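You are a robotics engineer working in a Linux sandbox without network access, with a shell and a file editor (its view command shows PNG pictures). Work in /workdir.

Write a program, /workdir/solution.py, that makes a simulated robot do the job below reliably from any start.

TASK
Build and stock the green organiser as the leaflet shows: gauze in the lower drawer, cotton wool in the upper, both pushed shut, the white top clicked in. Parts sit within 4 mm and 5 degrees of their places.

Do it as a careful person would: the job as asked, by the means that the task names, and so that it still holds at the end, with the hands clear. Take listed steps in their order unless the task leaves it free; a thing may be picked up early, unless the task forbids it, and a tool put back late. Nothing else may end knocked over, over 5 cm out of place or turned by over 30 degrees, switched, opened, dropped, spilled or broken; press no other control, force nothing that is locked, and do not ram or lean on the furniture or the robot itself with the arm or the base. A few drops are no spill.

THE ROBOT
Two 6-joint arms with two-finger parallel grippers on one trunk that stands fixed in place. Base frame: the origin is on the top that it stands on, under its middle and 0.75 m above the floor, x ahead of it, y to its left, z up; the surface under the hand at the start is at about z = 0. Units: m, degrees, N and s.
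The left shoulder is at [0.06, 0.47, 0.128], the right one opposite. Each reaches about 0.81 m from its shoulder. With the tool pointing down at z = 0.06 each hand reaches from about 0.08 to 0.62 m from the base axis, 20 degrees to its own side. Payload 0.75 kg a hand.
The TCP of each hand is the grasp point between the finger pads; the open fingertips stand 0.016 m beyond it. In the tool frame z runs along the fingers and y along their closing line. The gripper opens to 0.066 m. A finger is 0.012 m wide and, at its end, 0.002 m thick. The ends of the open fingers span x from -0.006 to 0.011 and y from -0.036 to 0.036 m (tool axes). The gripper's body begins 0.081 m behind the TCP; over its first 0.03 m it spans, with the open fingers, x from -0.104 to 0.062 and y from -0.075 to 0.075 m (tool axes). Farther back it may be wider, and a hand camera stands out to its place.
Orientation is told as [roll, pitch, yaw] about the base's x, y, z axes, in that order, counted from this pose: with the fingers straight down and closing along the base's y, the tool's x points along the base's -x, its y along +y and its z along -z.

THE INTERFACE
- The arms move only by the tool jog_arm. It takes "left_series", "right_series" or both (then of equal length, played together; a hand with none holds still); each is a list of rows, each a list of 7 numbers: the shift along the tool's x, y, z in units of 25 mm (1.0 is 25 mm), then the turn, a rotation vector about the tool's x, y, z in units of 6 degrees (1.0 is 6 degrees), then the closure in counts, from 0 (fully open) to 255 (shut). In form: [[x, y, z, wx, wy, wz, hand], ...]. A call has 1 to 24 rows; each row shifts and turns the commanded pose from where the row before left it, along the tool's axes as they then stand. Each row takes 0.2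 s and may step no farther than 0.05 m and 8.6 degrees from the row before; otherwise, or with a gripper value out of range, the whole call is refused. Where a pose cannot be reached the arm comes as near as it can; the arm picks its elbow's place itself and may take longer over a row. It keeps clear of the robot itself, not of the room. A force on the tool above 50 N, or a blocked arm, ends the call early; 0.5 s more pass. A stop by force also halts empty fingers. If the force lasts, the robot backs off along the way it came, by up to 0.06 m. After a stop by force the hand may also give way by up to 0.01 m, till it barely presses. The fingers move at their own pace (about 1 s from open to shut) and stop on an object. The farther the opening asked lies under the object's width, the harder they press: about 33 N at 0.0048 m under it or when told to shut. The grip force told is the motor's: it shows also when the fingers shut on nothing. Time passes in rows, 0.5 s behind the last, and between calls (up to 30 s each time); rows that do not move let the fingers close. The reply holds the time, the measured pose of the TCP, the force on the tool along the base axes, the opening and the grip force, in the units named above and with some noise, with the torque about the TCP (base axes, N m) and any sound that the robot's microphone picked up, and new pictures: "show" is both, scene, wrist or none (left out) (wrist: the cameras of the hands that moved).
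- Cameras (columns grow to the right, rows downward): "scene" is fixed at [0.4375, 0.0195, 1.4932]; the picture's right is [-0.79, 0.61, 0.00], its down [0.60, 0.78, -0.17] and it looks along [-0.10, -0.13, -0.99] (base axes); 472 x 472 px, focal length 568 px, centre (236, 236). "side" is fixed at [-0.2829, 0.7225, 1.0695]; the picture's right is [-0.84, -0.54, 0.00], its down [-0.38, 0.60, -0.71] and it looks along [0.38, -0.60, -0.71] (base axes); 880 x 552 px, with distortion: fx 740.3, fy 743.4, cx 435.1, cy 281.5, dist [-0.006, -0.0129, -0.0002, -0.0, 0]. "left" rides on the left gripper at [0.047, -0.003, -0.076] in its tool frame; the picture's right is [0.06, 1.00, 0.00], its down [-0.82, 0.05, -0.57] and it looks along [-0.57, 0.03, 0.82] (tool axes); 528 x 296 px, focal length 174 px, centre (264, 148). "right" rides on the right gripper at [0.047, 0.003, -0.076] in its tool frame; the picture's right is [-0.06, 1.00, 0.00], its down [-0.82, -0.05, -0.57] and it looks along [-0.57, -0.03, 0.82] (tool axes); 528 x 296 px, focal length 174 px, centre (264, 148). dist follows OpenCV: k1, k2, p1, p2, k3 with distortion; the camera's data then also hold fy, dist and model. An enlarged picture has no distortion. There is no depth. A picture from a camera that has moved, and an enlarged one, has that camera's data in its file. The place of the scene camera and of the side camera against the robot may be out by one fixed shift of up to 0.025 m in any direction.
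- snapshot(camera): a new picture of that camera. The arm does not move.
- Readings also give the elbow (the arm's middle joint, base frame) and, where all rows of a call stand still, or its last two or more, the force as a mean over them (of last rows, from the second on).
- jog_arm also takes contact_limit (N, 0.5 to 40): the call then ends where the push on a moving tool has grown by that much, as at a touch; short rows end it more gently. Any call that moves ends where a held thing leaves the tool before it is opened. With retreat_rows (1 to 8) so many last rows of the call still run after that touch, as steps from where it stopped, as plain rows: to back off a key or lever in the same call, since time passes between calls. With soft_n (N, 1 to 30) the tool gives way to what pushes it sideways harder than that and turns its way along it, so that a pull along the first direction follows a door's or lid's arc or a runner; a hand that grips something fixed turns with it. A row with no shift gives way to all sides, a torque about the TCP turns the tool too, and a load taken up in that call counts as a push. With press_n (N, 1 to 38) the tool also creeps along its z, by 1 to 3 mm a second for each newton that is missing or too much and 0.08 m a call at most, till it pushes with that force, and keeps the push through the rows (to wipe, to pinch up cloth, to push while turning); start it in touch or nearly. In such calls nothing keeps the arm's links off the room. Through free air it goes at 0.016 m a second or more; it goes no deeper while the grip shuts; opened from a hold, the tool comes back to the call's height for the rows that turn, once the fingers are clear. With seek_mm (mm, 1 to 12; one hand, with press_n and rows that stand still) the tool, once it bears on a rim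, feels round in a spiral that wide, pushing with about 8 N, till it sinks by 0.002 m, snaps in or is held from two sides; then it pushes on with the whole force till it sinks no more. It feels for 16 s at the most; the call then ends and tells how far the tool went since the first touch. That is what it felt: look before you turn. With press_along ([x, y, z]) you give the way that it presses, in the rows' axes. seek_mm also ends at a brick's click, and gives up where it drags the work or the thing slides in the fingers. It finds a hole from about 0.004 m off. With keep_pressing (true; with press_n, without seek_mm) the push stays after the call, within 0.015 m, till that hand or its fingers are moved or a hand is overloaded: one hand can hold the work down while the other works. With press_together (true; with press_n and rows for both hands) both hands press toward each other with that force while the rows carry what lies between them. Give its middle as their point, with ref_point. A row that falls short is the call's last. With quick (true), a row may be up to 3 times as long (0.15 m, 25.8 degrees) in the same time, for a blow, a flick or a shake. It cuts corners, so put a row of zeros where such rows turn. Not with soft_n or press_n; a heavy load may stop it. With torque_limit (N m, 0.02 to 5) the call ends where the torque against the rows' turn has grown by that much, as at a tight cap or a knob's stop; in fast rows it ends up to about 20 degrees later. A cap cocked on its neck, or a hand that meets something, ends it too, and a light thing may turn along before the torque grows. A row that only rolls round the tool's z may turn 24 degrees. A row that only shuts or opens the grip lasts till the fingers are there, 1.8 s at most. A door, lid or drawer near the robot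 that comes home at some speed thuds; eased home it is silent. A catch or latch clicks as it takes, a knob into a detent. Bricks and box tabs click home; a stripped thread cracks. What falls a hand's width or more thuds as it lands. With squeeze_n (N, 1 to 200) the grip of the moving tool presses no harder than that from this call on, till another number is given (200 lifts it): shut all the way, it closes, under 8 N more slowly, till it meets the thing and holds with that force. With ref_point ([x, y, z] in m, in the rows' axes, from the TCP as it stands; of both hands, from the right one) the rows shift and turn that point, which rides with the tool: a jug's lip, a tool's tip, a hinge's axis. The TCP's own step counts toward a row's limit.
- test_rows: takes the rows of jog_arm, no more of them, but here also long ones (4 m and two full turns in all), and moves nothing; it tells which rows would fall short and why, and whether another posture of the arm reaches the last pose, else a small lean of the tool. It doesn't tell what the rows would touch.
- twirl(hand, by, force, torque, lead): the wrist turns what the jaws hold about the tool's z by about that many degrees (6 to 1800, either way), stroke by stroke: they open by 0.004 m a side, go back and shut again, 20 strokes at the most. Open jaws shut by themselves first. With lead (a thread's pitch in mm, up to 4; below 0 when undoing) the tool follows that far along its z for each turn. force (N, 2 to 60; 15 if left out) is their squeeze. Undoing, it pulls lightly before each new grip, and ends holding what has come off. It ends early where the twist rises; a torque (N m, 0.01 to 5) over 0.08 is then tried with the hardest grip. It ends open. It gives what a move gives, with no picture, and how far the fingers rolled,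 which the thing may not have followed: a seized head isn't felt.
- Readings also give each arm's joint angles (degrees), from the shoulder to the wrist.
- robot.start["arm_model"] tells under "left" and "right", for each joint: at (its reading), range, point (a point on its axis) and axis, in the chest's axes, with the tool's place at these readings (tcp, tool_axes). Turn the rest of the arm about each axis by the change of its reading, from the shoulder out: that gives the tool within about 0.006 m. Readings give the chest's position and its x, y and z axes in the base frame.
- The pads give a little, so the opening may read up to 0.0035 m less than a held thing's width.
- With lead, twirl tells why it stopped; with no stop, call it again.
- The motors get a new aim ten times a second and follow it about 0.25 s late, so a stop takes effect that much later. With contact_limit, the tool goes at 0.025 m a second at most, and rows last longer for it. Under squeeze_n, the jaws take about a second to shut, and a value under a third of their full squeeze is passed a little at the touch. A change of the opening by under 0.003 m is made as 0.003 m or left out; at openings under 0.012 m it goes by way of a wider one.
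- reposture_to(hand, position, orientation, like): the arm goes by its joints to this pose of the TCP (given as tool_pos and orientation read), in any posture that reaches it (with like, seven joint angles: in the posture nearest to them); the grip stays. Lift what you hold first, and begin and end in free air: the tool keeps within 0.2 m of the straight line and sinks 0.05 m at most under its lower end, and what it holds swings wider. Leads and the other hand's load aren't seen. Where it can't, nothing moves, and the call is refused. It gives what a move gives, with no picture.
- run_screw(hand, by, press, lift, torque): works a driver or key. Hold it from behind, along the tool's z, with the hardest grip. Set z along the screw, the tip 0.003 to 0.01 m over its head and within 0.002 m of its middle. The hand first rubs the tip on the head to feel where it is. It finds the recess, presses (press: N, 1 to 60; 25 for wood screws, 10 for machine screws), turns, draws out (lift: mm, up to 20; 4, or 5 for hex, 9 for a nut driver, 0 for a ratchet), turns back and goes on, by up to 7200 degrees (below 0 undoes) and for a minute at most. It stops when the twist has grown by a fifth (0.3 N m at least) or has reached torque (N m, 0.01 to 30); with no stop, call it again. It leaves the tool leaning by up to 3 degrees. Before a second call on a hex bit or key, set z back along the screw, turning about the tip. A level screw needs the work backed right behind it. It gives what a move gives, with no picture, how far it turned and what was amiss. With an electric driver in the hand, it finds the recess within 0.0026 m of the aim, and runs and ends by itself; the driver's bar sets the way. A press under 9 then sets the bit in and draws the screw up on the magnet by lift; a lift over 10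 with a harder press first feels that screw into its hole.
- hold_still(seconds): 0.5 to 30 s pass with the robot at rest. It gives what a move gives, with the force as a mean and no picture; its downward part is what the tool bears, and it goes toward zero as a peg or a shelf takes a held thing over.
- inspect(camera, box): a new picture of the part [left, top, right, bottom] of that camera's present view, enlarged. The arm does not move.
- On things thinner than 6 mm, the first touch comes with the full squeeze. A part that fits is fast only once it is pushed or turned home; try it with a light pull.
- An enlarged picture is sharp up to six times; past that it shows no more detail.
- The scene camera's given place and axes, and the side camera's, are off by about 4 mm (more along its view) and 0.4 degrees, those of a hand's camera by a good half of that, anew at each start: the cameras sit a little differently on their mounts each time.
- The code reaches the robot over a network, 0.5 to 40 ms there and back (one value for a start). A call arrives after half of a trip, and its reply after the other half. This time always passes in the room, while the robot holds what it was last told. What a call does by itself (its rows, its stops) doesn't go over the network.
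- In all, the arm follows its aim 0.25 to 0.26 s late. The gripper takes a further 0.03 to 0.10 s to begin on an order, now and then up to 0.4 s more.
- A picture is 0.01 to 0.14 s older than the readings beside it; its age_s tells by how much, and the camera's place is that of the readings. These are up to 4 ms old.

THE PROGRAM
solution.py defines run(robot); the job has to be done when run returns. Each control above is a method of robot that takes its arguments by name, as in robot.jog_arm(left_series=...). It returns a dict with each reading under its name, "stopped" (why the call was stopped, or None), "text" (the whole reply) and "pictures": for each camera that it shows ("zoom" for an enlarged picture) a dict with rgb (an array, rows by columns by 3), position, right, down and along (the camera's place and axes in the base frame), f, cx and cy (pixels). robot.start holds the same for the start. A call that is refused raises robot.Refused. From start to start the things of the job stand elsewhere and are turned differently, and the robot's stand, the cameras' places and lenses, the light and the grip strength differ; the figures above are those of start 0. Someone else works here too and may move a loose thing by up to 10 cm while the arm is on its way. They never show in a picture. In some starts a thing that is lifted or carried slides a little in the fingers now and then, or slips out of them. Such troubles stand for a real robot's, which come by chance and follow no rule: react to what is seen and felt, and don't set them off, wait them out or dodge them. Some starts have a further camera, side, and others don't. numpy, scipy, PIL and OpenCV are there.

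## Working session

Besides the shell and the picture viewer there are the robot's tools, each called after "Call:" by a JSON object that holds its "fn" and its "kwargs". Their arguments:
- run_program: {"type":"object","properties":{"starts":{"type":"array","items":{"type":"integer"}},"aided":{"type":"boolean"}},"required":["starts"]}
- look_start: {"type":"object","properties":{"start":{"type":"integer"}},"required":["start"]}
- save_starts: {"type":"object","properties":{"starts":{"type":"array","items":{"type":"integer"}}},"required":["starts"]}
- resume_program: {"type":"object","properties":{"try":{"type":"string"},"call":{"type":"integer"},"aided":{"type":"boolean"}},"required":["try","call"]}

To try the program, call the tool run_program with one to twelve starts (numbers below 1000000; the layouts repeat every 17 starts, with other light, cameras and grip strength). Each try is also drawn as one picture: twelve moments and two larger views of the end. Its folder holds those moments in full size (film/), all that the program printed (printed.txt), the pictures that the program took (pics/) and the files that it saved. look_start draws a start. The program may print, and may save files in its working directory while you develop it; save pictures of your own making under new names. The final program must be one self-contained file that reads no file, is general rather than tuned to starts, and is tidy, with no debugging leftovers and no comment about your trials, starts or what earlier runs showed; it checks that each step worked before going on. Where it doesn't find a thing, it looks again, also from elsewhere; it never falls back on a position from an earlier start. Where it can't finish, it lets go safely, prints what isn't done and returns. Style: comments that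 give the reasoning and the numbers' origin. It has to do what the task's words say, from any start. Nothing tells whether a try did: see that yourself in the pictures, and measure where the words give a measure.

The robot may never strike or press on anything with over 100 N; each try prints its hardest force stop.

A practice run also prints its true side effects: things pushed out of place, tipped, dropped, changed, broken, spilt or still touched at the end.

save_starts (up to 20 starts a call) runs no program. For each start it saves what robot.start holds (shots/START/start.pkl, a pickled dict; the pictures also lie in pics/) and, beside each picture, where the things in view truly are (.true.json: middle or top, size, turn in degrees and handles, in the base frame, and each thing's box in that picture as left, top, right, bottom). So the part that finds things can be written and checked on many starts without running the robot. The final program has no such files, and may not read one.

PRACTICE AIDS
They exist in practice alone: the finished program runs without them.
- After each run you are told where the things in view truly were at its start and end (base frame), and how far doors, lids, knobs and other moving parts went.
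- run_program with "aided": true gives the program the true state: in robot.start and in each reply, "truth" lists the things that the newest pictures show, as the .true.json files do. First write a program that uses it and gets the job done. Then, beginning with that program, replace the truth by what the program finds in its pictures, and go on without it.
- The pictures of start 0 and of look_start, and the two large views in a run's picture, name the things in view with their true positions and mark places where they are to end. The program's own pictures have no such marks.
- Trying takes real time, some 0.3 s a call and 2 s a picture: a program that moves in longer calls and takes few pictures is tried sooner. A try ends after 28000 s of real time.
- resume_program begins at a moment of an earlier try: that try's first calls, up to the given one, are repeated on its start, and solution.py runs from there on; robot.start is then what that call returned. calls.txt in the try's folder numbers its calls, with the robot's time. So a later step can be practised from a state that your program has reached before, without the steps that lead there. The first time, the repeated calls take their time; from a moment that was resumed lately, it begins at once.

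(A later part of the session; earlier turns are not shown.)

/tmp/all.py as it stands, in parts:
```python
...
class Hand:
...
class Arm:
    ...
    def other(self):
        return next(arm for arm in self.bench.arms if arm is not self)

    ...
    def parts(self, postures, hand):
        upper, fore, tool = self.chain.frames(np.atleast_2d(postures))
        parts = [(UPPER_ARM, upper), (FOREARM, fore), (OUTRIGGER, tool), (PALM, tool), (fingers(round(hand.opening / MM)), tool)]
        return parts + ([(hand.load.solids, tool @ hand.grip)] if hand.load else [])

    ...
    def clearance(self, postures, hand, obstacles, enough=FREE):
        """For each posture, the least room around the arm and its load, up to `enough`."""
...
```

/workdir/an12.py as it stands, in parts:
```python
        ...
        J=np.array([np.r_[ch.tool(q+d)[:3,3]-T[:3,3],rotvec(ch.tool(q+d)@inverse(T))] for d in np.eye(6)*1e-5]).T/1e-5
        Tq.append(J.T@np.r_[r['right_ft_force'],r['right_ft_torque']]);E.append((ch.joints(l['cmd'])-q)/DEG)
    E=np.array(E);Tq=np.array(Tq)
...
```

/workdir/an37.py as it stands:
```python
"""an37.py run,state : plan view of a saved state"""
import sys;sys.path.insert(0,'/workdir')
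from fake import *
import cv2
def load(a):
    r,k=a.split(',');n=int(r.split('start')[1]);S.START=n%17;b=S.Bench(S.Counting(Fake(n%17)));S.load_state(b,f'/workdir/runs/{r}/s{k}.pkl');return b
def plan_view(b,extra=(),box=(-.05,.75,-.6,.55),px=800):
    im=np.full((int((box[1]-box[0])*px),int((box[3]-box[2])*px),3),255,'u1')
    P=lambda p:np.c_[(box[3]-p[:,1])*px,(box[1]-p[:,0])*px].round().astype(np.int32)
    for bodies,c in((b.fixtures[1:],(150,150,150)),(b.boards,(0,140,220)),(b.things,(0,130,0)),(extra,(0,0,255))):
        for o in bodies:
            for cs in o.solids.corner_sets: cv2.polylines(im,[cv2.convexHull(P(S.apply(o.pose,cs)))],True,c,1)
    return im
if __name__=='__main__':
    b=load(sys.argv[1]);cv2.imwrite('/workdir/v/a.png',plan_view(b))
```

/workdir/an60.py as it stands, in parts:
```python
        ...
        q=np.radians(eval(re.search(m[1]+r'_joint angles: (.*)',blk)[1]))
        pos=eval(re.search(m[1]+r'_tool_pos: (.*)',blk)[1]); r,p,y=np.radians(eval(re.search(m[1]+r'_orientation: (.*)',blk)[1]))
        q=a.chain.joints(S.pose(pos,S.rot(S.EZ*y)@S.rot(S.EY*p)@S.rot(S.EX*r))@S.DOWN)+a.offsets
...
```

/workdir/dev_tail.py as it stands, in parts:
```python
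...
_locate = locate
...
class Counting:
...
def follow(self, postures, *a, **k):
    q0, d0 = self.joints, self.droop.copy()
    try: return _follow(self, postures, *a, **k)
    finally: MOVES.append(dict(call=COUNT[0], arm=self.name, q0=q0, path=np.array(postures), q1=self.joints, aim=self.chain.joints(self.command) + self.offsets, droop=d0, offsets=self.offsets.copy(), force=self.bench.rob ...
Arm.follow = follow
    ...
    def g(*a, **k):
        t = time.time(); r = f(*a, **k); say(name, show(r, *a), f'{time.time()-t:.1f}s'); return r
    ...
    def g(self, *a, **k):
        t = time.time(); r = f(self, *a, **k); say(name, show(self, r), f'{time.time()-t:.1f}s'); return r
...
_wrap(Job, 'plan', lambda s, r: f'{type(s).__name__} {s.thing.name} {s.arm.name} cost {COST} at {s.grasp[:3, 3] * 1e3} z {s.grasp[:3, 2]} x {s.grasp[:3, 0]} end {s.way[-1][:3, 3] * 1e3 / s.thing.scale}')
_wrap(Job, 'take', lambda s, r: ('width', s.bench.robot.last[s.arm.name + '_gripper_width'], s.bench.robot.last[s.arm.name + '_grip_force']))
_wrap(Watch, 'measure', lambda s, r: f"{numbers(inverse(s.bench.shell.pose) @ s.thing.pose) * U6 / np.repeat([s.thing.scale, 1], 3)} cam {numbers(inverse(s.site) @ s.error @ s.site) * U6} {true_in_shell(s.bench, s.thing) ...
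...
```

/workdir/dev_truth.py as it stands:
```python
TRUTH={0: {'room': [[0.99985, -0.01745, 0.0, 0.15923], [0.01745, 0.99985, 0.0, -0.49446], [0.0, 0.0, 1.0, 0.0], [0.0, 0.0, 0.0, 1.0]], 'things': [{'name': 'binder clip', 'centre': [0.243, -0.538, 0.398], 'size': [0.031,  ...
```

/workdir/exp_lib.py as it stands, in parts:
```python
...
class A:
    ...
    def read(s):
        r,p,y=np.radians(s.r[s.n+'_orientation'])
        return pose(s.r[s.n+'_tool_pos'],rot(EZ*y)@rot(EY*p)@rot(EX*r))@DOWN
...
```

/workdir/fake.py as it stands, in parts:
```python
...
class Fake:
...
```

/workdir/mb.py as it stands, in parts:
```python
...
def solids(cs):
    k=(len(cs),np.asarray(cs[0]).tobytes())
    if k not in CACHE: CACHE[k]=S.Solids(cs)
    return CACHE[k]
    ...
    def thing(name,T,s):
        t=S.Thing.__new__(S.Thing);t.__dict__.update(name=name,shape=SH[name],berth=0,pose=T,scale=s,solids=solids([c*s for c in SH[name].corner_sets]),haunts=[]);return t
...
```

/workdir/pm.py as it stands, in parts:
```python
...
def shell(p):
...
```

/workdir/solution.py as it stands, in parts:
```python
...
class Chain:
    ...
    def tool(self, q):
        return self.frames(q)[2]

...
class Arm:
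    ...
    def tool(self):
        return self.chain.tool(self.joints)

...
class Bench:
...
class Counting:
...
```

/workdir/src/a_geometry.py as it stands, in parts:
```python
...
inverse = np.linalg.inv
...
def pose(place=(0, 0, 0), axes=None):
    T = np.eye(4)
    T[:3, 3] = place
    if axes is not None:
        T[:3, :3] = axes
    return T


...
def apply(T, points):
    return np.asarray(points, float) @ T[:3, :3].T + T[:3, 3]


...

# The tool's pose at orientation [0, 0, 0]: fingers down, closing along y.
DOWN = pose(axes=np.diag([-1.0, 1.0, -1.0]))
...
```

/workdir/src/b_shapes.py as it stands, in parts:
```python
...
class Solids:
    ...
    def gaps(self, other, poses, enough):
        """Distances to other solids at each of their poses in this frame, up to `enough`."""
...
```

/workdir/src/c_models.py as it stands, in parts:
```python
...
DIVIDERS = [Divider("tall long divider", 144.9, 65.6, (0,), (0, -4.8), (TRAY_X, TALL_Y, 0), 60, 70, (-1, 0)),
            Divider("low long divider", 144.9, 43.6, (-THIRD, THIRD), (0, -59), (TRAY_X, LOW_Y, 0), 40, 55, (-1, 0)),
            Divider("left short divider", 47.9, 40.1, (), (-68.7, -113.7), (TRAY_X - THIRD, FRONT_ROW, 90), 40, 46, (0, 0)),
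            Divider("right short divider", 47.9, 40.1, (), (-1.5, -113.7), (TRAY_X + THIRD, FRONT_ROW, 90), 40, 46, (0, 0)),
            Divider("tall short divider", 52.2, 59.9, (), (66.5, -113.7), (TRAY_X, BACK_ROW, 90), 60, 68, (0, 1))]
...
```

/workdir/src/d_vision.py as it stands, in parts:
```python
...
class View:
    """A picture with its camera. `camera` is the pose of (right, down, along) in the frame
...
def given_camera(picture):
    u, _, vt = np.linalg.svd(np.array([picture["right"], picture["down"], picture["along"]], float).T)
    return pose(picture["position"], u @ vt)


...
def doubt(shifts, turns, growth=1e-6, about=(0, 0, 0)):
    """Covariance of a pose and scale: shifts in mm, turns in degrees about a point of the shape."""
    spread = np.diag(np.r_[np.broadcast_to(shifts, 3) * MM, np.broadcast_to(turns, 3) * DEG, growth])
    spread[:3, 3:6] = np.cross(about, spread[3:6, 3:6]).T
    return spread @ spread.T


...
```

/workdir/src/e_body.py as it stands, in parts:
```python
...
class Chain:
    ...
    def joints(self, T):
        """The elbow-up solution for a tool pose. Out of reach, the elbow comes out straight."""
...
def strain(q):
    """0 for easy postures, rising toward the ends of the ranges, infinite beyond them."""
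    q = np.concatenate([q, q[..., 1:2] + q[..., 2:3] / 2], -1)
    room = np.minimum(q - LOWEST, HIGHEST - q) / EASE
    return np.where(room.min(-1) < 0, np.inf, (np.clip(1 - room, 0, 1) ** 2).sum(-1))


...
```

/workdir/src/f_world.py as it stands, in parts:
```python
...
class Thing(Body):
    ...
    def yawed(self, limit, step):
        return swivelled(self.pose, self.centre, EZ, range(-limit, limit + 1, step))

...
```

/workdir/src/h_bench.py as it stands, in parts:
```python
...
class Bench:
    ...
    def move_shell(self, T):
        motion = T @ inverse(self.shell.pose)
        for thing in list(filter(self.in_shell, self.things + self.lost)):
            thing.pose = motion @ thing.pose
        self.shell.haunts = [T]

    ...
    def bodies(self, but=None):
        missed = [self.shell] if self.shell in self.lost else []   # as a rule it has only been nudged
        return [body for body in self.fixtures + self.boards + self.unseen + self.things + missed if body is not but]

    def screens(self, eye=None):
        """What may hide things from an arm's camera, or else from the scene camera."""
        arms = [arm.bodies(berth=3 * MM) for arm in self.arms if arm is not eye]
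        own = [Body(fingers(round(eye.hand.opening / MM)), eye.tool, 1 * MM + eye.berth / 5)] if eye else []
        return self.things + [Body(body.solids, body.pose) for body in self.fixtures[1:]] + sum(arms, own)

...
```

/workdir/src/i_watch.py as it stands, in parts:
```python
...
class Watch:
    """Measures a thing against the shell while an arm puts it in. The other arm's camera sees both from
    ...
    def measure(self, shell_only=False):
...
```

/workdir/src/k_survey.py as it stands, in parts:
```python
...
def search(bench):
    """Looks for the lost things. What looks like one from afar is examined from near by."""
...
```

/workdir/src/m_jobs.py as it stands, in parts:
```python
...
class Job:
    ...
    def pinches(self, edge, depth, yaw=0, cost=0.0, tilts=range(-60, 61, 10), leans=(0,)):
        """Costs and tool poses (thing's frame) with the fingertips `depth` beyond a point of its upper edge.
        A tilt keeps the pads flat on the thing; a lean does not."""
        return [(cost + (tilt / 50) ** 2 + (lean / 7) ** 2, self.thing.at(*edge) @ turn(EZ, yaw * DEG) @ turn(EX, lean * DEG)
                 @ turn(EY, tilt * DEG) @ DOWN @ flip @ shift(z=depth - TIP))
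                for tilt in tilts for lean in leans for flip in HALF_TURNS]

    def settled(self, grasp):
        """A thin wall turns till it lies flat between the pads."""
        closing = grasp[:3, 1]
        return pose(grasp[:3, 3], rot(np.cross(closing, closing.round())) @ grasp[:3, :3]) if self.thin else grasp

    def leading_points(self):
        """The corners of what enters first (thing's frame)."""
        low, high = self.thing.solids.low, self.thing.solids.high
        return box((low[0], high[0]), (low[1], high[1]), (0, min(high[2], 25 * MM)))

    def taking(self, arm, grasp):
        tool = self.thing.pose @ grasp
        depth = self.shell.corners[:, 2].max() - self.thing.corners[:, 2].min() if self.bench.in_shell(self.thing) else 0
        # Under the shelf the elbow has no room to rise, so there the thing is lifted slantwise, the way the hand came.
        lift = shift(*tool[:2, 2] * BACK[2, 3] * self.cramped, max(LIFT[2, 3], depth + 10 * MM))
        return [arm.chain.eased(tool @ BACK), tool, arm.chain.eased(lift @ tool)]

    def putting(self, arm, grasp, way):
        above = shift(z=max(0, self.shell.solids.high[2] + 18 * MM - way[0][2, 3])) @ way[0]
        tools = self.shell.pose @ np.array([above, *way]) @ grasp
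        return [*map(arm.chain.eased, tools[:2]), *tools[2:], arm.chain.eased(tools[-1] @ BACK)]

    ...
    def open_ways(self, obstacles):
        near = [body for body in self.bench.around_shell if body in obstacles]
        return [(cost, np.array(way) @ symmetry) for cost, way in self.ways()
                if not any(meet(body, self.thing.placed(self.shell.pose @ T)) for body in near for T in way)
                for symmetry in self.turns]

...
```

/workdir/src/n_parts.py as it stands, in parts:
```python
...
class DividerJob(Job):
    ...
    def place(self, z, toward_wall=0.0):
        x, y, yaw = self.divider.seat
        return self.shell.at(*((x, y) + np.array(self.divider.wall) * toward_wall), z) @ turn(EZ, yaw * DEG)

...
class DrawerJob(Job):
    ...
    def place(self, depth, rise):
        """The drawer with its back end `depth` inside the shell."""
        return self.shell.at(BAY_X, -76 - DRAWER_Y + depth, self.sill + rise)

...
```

View /workdir/v/a.png

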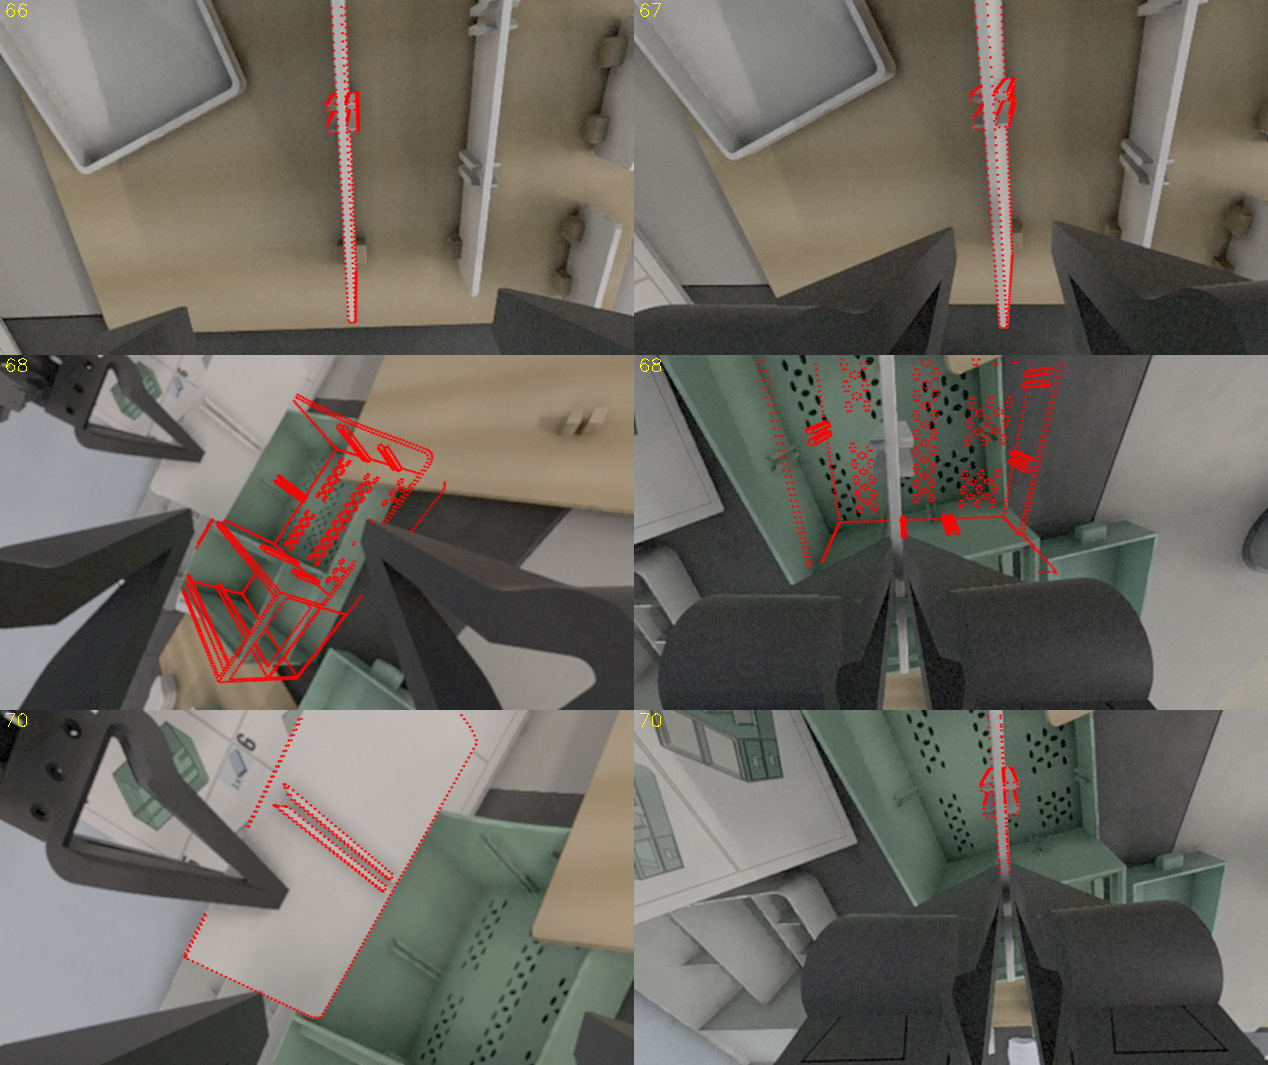

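```bash
cd /workdir && cat > rp.py <<'E'
"""rp.py RUN first last : one line for each reply"""
import sys,re
r,a,b=sys.argv[1],int(sys.argv[2]),int(sys.argv[3])
for x in open(f'/workdir/runs/{r}/replies.txt').read().split('--- ')[1:]:
    n=int(x.split()[0])
    if a<=n<=b:
        h=x.split('\n')[0]; s='left' if 'left_s' in h else 'right'; g=lambda k:re.search(s+'_'+k+r': (.*)',x)[1].replace(', ',' ')
        print(n,s[0],(re.findall(r"series', (\d+)",h) or [''])[0],g('tool_pos'),g('orientation'),'F',g('ft_force'),'T',g('ft_torque'),g('gripper_width'),*re.findall('heard: .*|stopped[^;]{0,50}',x))
E
python3 rp.py 032_start188 136 147; for r in 030_start177 030_start182 027_start159 027_start166 027_start169 030_start170; do c=$(grep -h '] take' runs/$r/printed.txt | head -1 | sed 's/.* c\([0-9]*\)\].*/\1/'); echo $r; python3 rp.py $r $((c-2)) $((c+1)); done
```

```text
136 r 1 [0.3183 -0.2975 0.1756] [-2.3 -3.5 89.9] F [-6.8 -4.8 -3.6] T [-0.01 0.02 0.01] 0.0281
137 r 5 [0.3177 -0.2971 0.1002] [-3.6 -2.6 89.2] F [0.2 -0.7 4.9] T [-0.1 0.32 -0.05] 0.0281
139 r 4 [0.322 -0.297 0.067] [-3.8 -2.5 88.9] F [1.1 1.4 5.6] T [-0.1 0.28 -0.04] 0.0281
140 r 1 [0.3225 -0.2968 0.066] [-3.8 -2.4 89.0] F [1.3 1.1 5.8] T [0.0 0.07 0.0] 0.0015
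141 r 5 [0.3218 -0.2975 0.09] [-3.3 -2.2 89.4] F [0.9 -0.1 -10.9] T [0.07 -0.16 0.0] 0.0015
142 r 16 [0.3351 -0.1359 0.445] [-52.5 -20.4 120.4] F [1.5 0.9 -6.5] T [0.34 -0.14 0.07] 0.0015
143 r 11 [0.2163 -0.0224 0.2592] [-8.0 -10.9 115.3] F [-4.4 -12.8 -8.0] T [0.27 -0.16 0.01] 0.0015
144 r 9 [0.3806 -0.0651 0.1802] [2.0 -3.0 91.7] F [-7.2 -9.9 -1.8] T [-0.2 0.0 0.0] 0.0015
145 l 14 [0.2187 0.1888 0.2429] [-10.3 -6.8 -122.9] F [2.2 -2.0 -4.4] T [-0.17 -0.02 0.02] 0.0661
146 l 17 [0.2861 0.1053 0.1871] [-8.5 30.5 -177.4] F [-1.6 5.8 -0.5] T [0.24 0.19 0.19] 0.0661
147 l 17 [0.2334 -0.0568 0.1789] [-61.6 35.8 90.2] F [-0.8 11.6 1.5] T [0.05 0.04 0.36] 0.0661
030_start177
86 r 4 [0.3627 -0.2993 0.0717] [8.4 -1.8 -87.5] F [0.2 0.8 4.1] T [-0.18 0.24 -0.01] 0.0282
87 r 1 [0.3617 -0.2992 0.0706] [8.3 -1.8 -87.2] F [-1.0 0.1 7.6] T [0.22 0.01 0.06] 0.0019
88 r 5 [0.3624 -0.3002 0.0957] [8.0 -2.1 -87.4] F [0.9 0.8 -9.9] T [0.04 -0.26 0.06] 0.0019
89 r 12 [0.2174 -0.1831 0.3065] [10.0 -7.9 -51.4] F [1.5 1.0 -6.0] T [0.32 -0.01 0.05] 0.0016
030_start182
116 r 2 [0.3454 -0.3541 0.0704] [-0.9 -4.0 78.2] F [4.3 2.4 -3.6] T [-0.17 0.21 0.04] 0.0281
117 r 1 [0.3449 -0.3541 0.0708] [-0.9 -3.9 78.1] F [0.2 0.2 0.1] T [0.1 -0.19 -0.04] 0.0014
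118 r 5 [0.3456 -0.3533 0.0969] [-0.9 -4.2 78.3] F [-0.3 0.9 -6.8] T [0.0 -0.26 0.04] 0.0014
119 r 11 [0.285 -0.1908 0.257] [-20.9 -31.7 89.8] F [0.5 2.1 -3.8] T [-0.26 0.11 -0.02] 0.0014
027_start159
113 r 4 [0.3874 -0.2825 0.0699] [1.4 4.2 -95.3] F [1.5 0.6 4.3] T [-0.04 0.29 -0.03] 0.028
114 r 1 [0.3876 -0.2822 0.0692] [1.4 4.2 -95.2] F [-1.6 -0.6 6.0] T [0.1 -0.07 0.04] 0.0025
115 r 5 [0.3879 -0.2807 0.0959] [1.2 4.2 -94.8] F [0.7 1.2 -7.6] T [0.22 -0.22 -0.06] 0.002
116 r 13 [0.3217 -0.1852 0.337] [31.9 -13.7 -91.2] F [0.6 0.8 -5.8] T [0.25 -0.01 0.23] 0.002
027_start166
78 r 4 [0.366 -0.3094 0.0671] [3.8 2.0 -94.4] F [0.7 0.7 5.0] T [-0.09 0.33 -0.06] 0.028
79 r 1 [0.3656 -0.3096 0.0658] [3.7 1.9 -94.3] F [-0.3 0.7 6.5] T [0.14 -0.12 0.08] 0.0025
80 r 5 [0.365 -0.3081 0.0907] [3.6 2.1 -94.3] F [0.1 0.8 -8.9] T [0.16 -0.31 0.01] 0.002
81 r 17 [0.3725 -0.282 0.1689] [1.6 -10.6 -15.6] F [1.9 0.0 -7.9] T [0.19 -0.2 0.01] 0.002
027_start169
78 r 4 [0.3392 -0.3368 0.0736] [-5.1 -0.5 79.9] F [0.1 1.4 5.4] T [-0.07 0.31 -0.05] 0.028
79 r 1 [0.3388 -0.337 0.0724] [-4.9 -0.4 79.4] F [-0.8 0.5 2.9] T [0.05 -0.09 -0.03] 0.0021
80 r 5 [0.3388 -0.3379 0.099] [-5.0 -0.2 79.1] F [-0.1 -0.8 -7.6] T [0.14 -0.28 0.02] 0.0021
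81 r 15 [0.4205 -0.1719 0.3923] [-22.7 -30.1 85.8] F [-9.7 -7.8 -13.2] T [0.19 -0.31 -0.03] 0.0021
030_start170
93 r 5 [0.3255 -0.4154 0.0704] [1.5 0.2 -87.1] F [1.0 0.8 5.2] T [-0.03 0.31 0.02] 0.0279
94 r 1 [0.3254 -0.4154 0.07] [1.4 0.2 -87.1] F [0.7 0.1 4.7] T [-0.03 0.0 0.0] 0.0015
95 r 5 [0.3253 -0.4156 0.0976] [1.6 0.3 -87.1] F [0.9 0.3 -8.1] T [0.17 -0.31 -0.03] 0.0015
96 r 22 [0.0266 -0.1844 0.2569] [11.1 7.4 20.6] F [-0.1 0.5 -7.1] T [0.37 -0.15 -0.04] 0.0015
```

```bash
cd /workdir && cat > an65.py <<'E'
"""clearance table for taking/putting the tall divider"""
from an37 import *
b=load(sys.argv[1]); S.save_state=lambda b:None
t=[x for x in b.things if x.name==sys.argv[2]][0]; d=[d for d in S.DIVIDERS if d.name==t.name][0]
j=S.DividerJob(b,t,d); arm=b.arms[1]; table,*obs=b.bodies(but=t); print('corner',b.workplace[:2,3])
ways=j.open_ways(obs); tilts=range(-72,73,12); print(' '*10,*['%7d'%k for k in tilts])
for lean in map(int,sys.argv[3].split(',')):
  for x in (-58,-46,-34,-22,22,34,46,58):
    row=[]
    for tilt in tilts:
        best=(-99,-99)
        for c,g in j.pinches((x,0,d.height),.014,0,0,(tilt,),(lean,)):
            q=arm.chain.joints(np.array(j.taking(arm,g)))
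            a=arm.clearance(q,S.Hand(j.opening),obs+[table],.03).min()*1e3 if arm.strain(q).max()<np.inf else -99
            p=-99
            for _,w in ways:
                q=arm.chain.joints(np.array(j.putting(arm,j.settled(g),w)))
                if arm.strain(q).max()<np.inf: p=max(p,arm.clearance(q,S.Hand(j.release),obs+[table],.03).min()*1e3)
            best=max(best,(a,p),key=lambda v:(min(v),max(v)))
        row.append('%3d/%3d'%best)
    print('%3d x%4d '%(lean,x),*row)
E
python3 an65.py 032_start194,071 'tall long divider' 0,8 2>&1 | tail -20
```

```text
corner [ 0.19 -0.42]
               -72     -60     -48     -36     -24     -12       0      12      24      36      48      60      72
  0 x -58   -1/-41   8/-31   4/-25 -16/-25 -14/-28 -11/-28 -11/-18 -15/  3 -29/  3 -24/-16 -23/-26 -19/-29 -28/-29
  0 x -46   -3/-38  10/-32  -2/-28 -19/-27 -10/-29 -13/-25 -10/-10 -20/ 13 -28/ 12 -24/-22 -23/-29 -23/-35 -26/-32
  0 x -34    0/-37  14/-36  -8/-30 -21/-30  -8/-29 -15/-24  -8/ -1 -24/ 20 -27/-10 -24/-26 -23/-32 -27/-35 -27/-35
  0 x -22    2/-36   7/-36 -14/-32 -20/-31 -10/-28 -13/-20 -12/ 20 -28/ 20 -26/-17 -23/-29 -25/-30 -25/-35 -28/-38
  0 x  22    4/-38 -15/-35 -24/-30 -12/-29 -14/-17 -14/ 20 -29/ 20 -28/-20 -25/-28 -26/-31 -27/-32 -27/-36 -26/-36
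  0 x  34   -1/-35 -20/-35 -24/-32 -15/-26 -14/-10 -18/ 20 -28/ -1 -29/-24 -27/-29 -26/-30 -27/-30 -26/-36 -27/-37
  0 x  46   -8/-32 -24/-35 -20/-29 -16/-22 -13/ 12 -23/ 13 -27/-10 -29/-25 -27/-29 -26/-27 -26/-28 -22/-32 -28/-38
  0 x  58  -13/-29 -25/-29 -17/-26 -16/-16 -13/  3 -28/  3 -27/-18 -28/-28 -26/-28 -24/-25 -22/-25 -22/-31 -29/-41
  8 x -58   -1/-41   9/-31   2/-26 -12/-25  -3/-28  -9/-28  -1/-18 -12/  3 -29/  3 -29/-16 -28/-26 -23/-29 -25/-29
  8 x -46   -3/-37  10/-32  -4/-28 -14/-27  -4/-29 -12/-25   0/-10 -16/ 13 -29/ 12 -29/-22 -28/-29 -23/-35 -28/-32
  8 x -34    0/-37  14/-36  -9/-30 -15/-30  -6/-29  -8/-24  -5/ -1 -20/ 21 -28/-10 -28/-26 -29/-32 -23/-35 -25/-35
  8 x -22    2/-36   6/-36 -14/-32 -12/-31  -8/-28  -5/-20  -9/ 21 -26/ 20 -29/-17 -27/-29 -29/-30 -26/-35 -28/-38
  8 x  22    4/-38 -16/-35 -19/-30 -11/-29  -8/-17 -10/ 21 -25/ 20 -28/-20 -27/-28 -31/-31 -30/-32 -25/-36 -27/-36
  8 x  34   -1/-35 -21/-35 -16/-32 -14/-25  -4/-10 -14/ 21 -29/ -1 -28/-24 -31/-29 -31/-30 -29/-30 -27/-36 -25/-37
  8 x  46   -8/-32 -22/-35 -12/-29 -14/-22  -5/ 12 -19/ 13 -27/-10 -28/-25 -31/-29 -32/-27 -30/-28 -26/-32 -26/-38
  8 x  58  -14/-29 -23/-29 -12/-26 -15/-16  -9/  3 -23/  3 -28/-18 -28/-27 -32/-28 -32/-24 -28/-25 -22/-31 -27/-41
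```

```bash
cd /workdir && cat > an66.py <<'E'
from an37 import *
b=load(sys.argv[1]); S.save_state=lambda b:None
t=[x for x in b.things if x.name=='tall long divider'][0]; d=S.DIVIDERS[0]
j=S.DividerJob(b,t,d); arm=b.arms[1]; obs=b.bodies(but=t); ways=j.open_ways(obs[1:])
def why(q,op):
    out=[]
    for k,(so,P) in enumerate(arm.parts(q,S.Hand(op))):
        for i,o in enumerate(obs):
            if o.solids is S.PEDESTAL and k==0: continue
            g=o.solids.gaps(so,S.inverse(o.pose)@P,.04)-o.berth; out.append((round(g.min()*1e3),['upper','fore','outr','palm','fing'][k],getattr(o,'name',i),int(g.argmin())))
    return sorted(out)[:2]
for x,tilt in((-22,-12),(-34,-24),(-34,-60),(-34,0),(-22,24)):
    for c,g in j.pinches((x,0,d.height),.014,0,0,(tilt,),(0,))[:1]:
        print(x,tilt,'z',(t.pose@g)[:3,2],'take',why(arm.chain.joints(np.array(j.taking(arm,g))),j.opening))
        for _,w in ways:
            q=arm.chain.joints(np.array(j.putting(arm,g,w))); print('   put',arm.strain(q).max().round(1),why(q,j.release))
E
python3 an66.py 032_start194,071 2>&1 | tail -20 | cut -c1-160
```

```text
Traceback (most recent call last):
  File "/workdir/an66.py", line 14, in <module>
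    print(x,tilt,'z',(t.pose@g)[:3,2],'take',why(arm.chain.joints(np.array(j.taking(arm,g))),j.opening))
                                             ~~~^^^^^^^^^^^^^^^^^^^^^^^^^^^^^^^^^^^^^^^^^^^^^^^^^^^^^^^
  File "/workdir/an66.py", line 11, in why
    return sorted(out)[:2]
           ~~~~~~^^^^^
TypeError: '<' not supported between instances of 'str' and 'int'
```

```bash
cd /workdir && sed -i "s/getattr(o,'name',i)/getattr(o,'name',str(i))/" an66.py && python3 an66.py 032_start194,071 2>&1 | tail -20 | cut -c1-160
```

```text
-22 -12 z [ 0.   -0.21 -0.98] take [(-14, 'fore', '5', 1), (4, 'upper', '5', 1)]
   put inf [(14, 'fing', 'shell', 6), (25, 'palm', 'shell', 6)]
   put 0.0 [(-20, 'upper', '5', 0), (9, 'fore', '5', 0)]
-34 -24 z [-0.   -0.41 -0.91] take [(-9, 'fore', '5', 1), (-6, 'upper', '5', 1)]
   put inf [(8, 'palm', 'shell', 6), (11, 'fing', 'shell', 6)]
   put 0.0 [(-30, 'upper', '5', 6), (-13, 'fore', '5', 7)]
-34 -60 z [-0.01 -0.87 -0.5 ] take [(15, 'palm', 'shell', 0), (15, 'upper', '5', 2)]
   put inf [(-3, 'palm', 'shell', 7), (6, 'fing', 'shell', 6)]
   put 0.0 [(-36, 'upper', '5', 6), (-21, 'fore', '5', 7)]
-34 0 z [ 0.01 -0.   -1.  ] take [(-8, 'fore', '5', 1), (12, 'upper', '5', 1)]
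   put inf [(15, 'fing', 'shell', 6), (35, 'fing', '1', 0)]
   put 0.1 [(-2, 'upper', '5', 0), (15, 'fing', 'shell', 6)]
-22 24 z [ 0.01  0.41 -0.91] take [(-26, 'fore', '5', 0), (-6, 'fore', '9', 0)]
   put 0.0 [(-18, 'upper', '5', 0), (12, 'upper', '9', 7)]
   put inf [(18, 'fing', 'shell', 6), (19, 'palm', 'shell', 6)]
```

```bash
cd /workdir && python3 - <<'E'
exec(open('/workdir/dev_truth.py').read())
print([[x['tilt'] for x in TRUTH[L]['things'] if 'divider' in x['name'] and 'board' not in x['name']] for L in range(17)])
import re,glob,pickle,numpy as np,sys
sys.path.insert(0,'.')
import solution as S
from fake import Fake
# true lean of the hand against the vertical at each grasp of the tall long divider
ch=S.Bench(S.Counting(Fake(0))).arms[1].chain
out=[]
for d in sorted(glob.glob('runs/02[3-7]_*')+glob.glob('runs/03[02]_*')):
    try:
        t=open(d+'/printed.txt').read(); m=re.search(r'plan DividerJob tall long divider right.* z \[(.*?)\]',t); c=int(re.search(r'c(\d+)\] take',t[m.end():])[1])
        mv=[x for x in pickle.load(open(d+'/moves.pkl','rb')) if x['call']==c][0]
    except Exception as e: continue
    L=[np.degrees(T[2,1]*np.sign(T[0,1])) for T in (ch.tool(mv['q0']),ch.tool(mv['q1']))]
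    out.append('%s:%.0f/%.1f/%.1f'%(d[-3:],np.degrees(float(m[1].split()[1])),*L))
print(*out)
E
```

```text
[[0, 0, 0, 1, 0], [0, 0, 0, 1, 0], [0, 0, 0, 2, 2], [0, 0, 0, 1, 0], [0, 0, 0, 1, 0], [0, 0, 0, 1, 0], [0, 0, 0, 1, 0], [0, 0, 0, 2, 0], [1, 1, 1, 2, 2], [0, 0, 0, 2, 0], [0, 0, 0, 2, 0], [0, 0, 0, 1, 0], [0, 0, 0, 2, 0], [0, 0, 0, 1, 0], [0, 0, 0, 2, 2], [0, 0, 0, 1, 2], [0, 0, 0, 0, 0]]
```

```bash
cd /workdir && grep -h 'plan DrawerJob' runs/032_start189/printed.txt | tr -s ' ' | cut -c1-170; ls runs/032_start189/s*.pkl | tr -d 'a-z/_.' | cut -c7- | tr '\n' ' '; cat > an67.py <<'E'
"""replay Watch.measure on stored pictures: an67.py state picsrun arm n1 n2 ... (4 pictures per measure)"""
from an37 import *
import json,os
from PIL import Image
b=load(sys.argv[1]); S.save_state=lambda b:None; os.makedirs('/workdir/runs/999_start0',exist_ok=True); os.chdir('/workdir/runs/999_start0')
def pic(n):
    f=f'/workdir/runs/{sys.argv[2]}/pics/{n:03d}_zoom'; return dict(json.load(open(f+'.json')),rgb=np.array(Image.open(f+'.png').convert('RGB')))
arm=[a for a in b.arms if a.hand.load][0]; thing=arm.hand.load; Q=[]
class R:
    def inspect(s,**k): return dict(pictures=dict(zoom=Q.pop(0)))
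b.robot=R()
j=S.DrawerJob(b,thing,S.RAIL if 'upper' in thing.name else S.FLOOR)
w=object.__new__(S.Watch); w.bench,w.arm,w.thing,w.play,w.error,w.faint=b,arm,thing,j.play,np.eye(4),False
for i,n in enumerate(map(int,sys.argv[3:])):
    Q[:]=[pic(n+k) for k in range(4)]
    for a,p in zip((arm.other,arm),Q): a.read_tool=S.given_camera(p)@S.inverse(a.given_mount)
    arm.other.hand.opening=.066; thing.pose=arm.tool@arm.hand.grip
    if not i:
        v=S.View(Q[0],arm.other.tool@arm.other.mount,b.screens(arm.other)); b.move_shell(S._locate(v,b.shell,S.doubt((15,15,1),(.2,.2,4)),60,b.shell.yawed(9,3)).pose)
        w.site=S.pose(S.apply(b.shell.pose@j.place(7,0),j.leading_points()).mean(0))
    try: w.measure()
    except S.Setback as e: print(e)
E
```

```text
[ 629s c337] plan DrawerJob lower drawer right cost [0.46] at [-41.98 -2.39 32.47] z [ 0. 0.34 -0.94] x [-0. -0.94 -0.34] end [ -74.35 -100.7 2.2 ] 2.4s
[ 823s c460] plan DrawerJob upper drawer left cost [0.91] at [-41.98 -51.26 31.98] z [ 0. 0. -1.] x [-0. 1. 0.] end [-74.35 -60.7 46.5 ] 0.8s
075 085 120 130 171 185 223 233 264 276 337 349 408 428 438 460 470 508 530 539 567 569 579 591 593 603 610 625 694 707 736 
```

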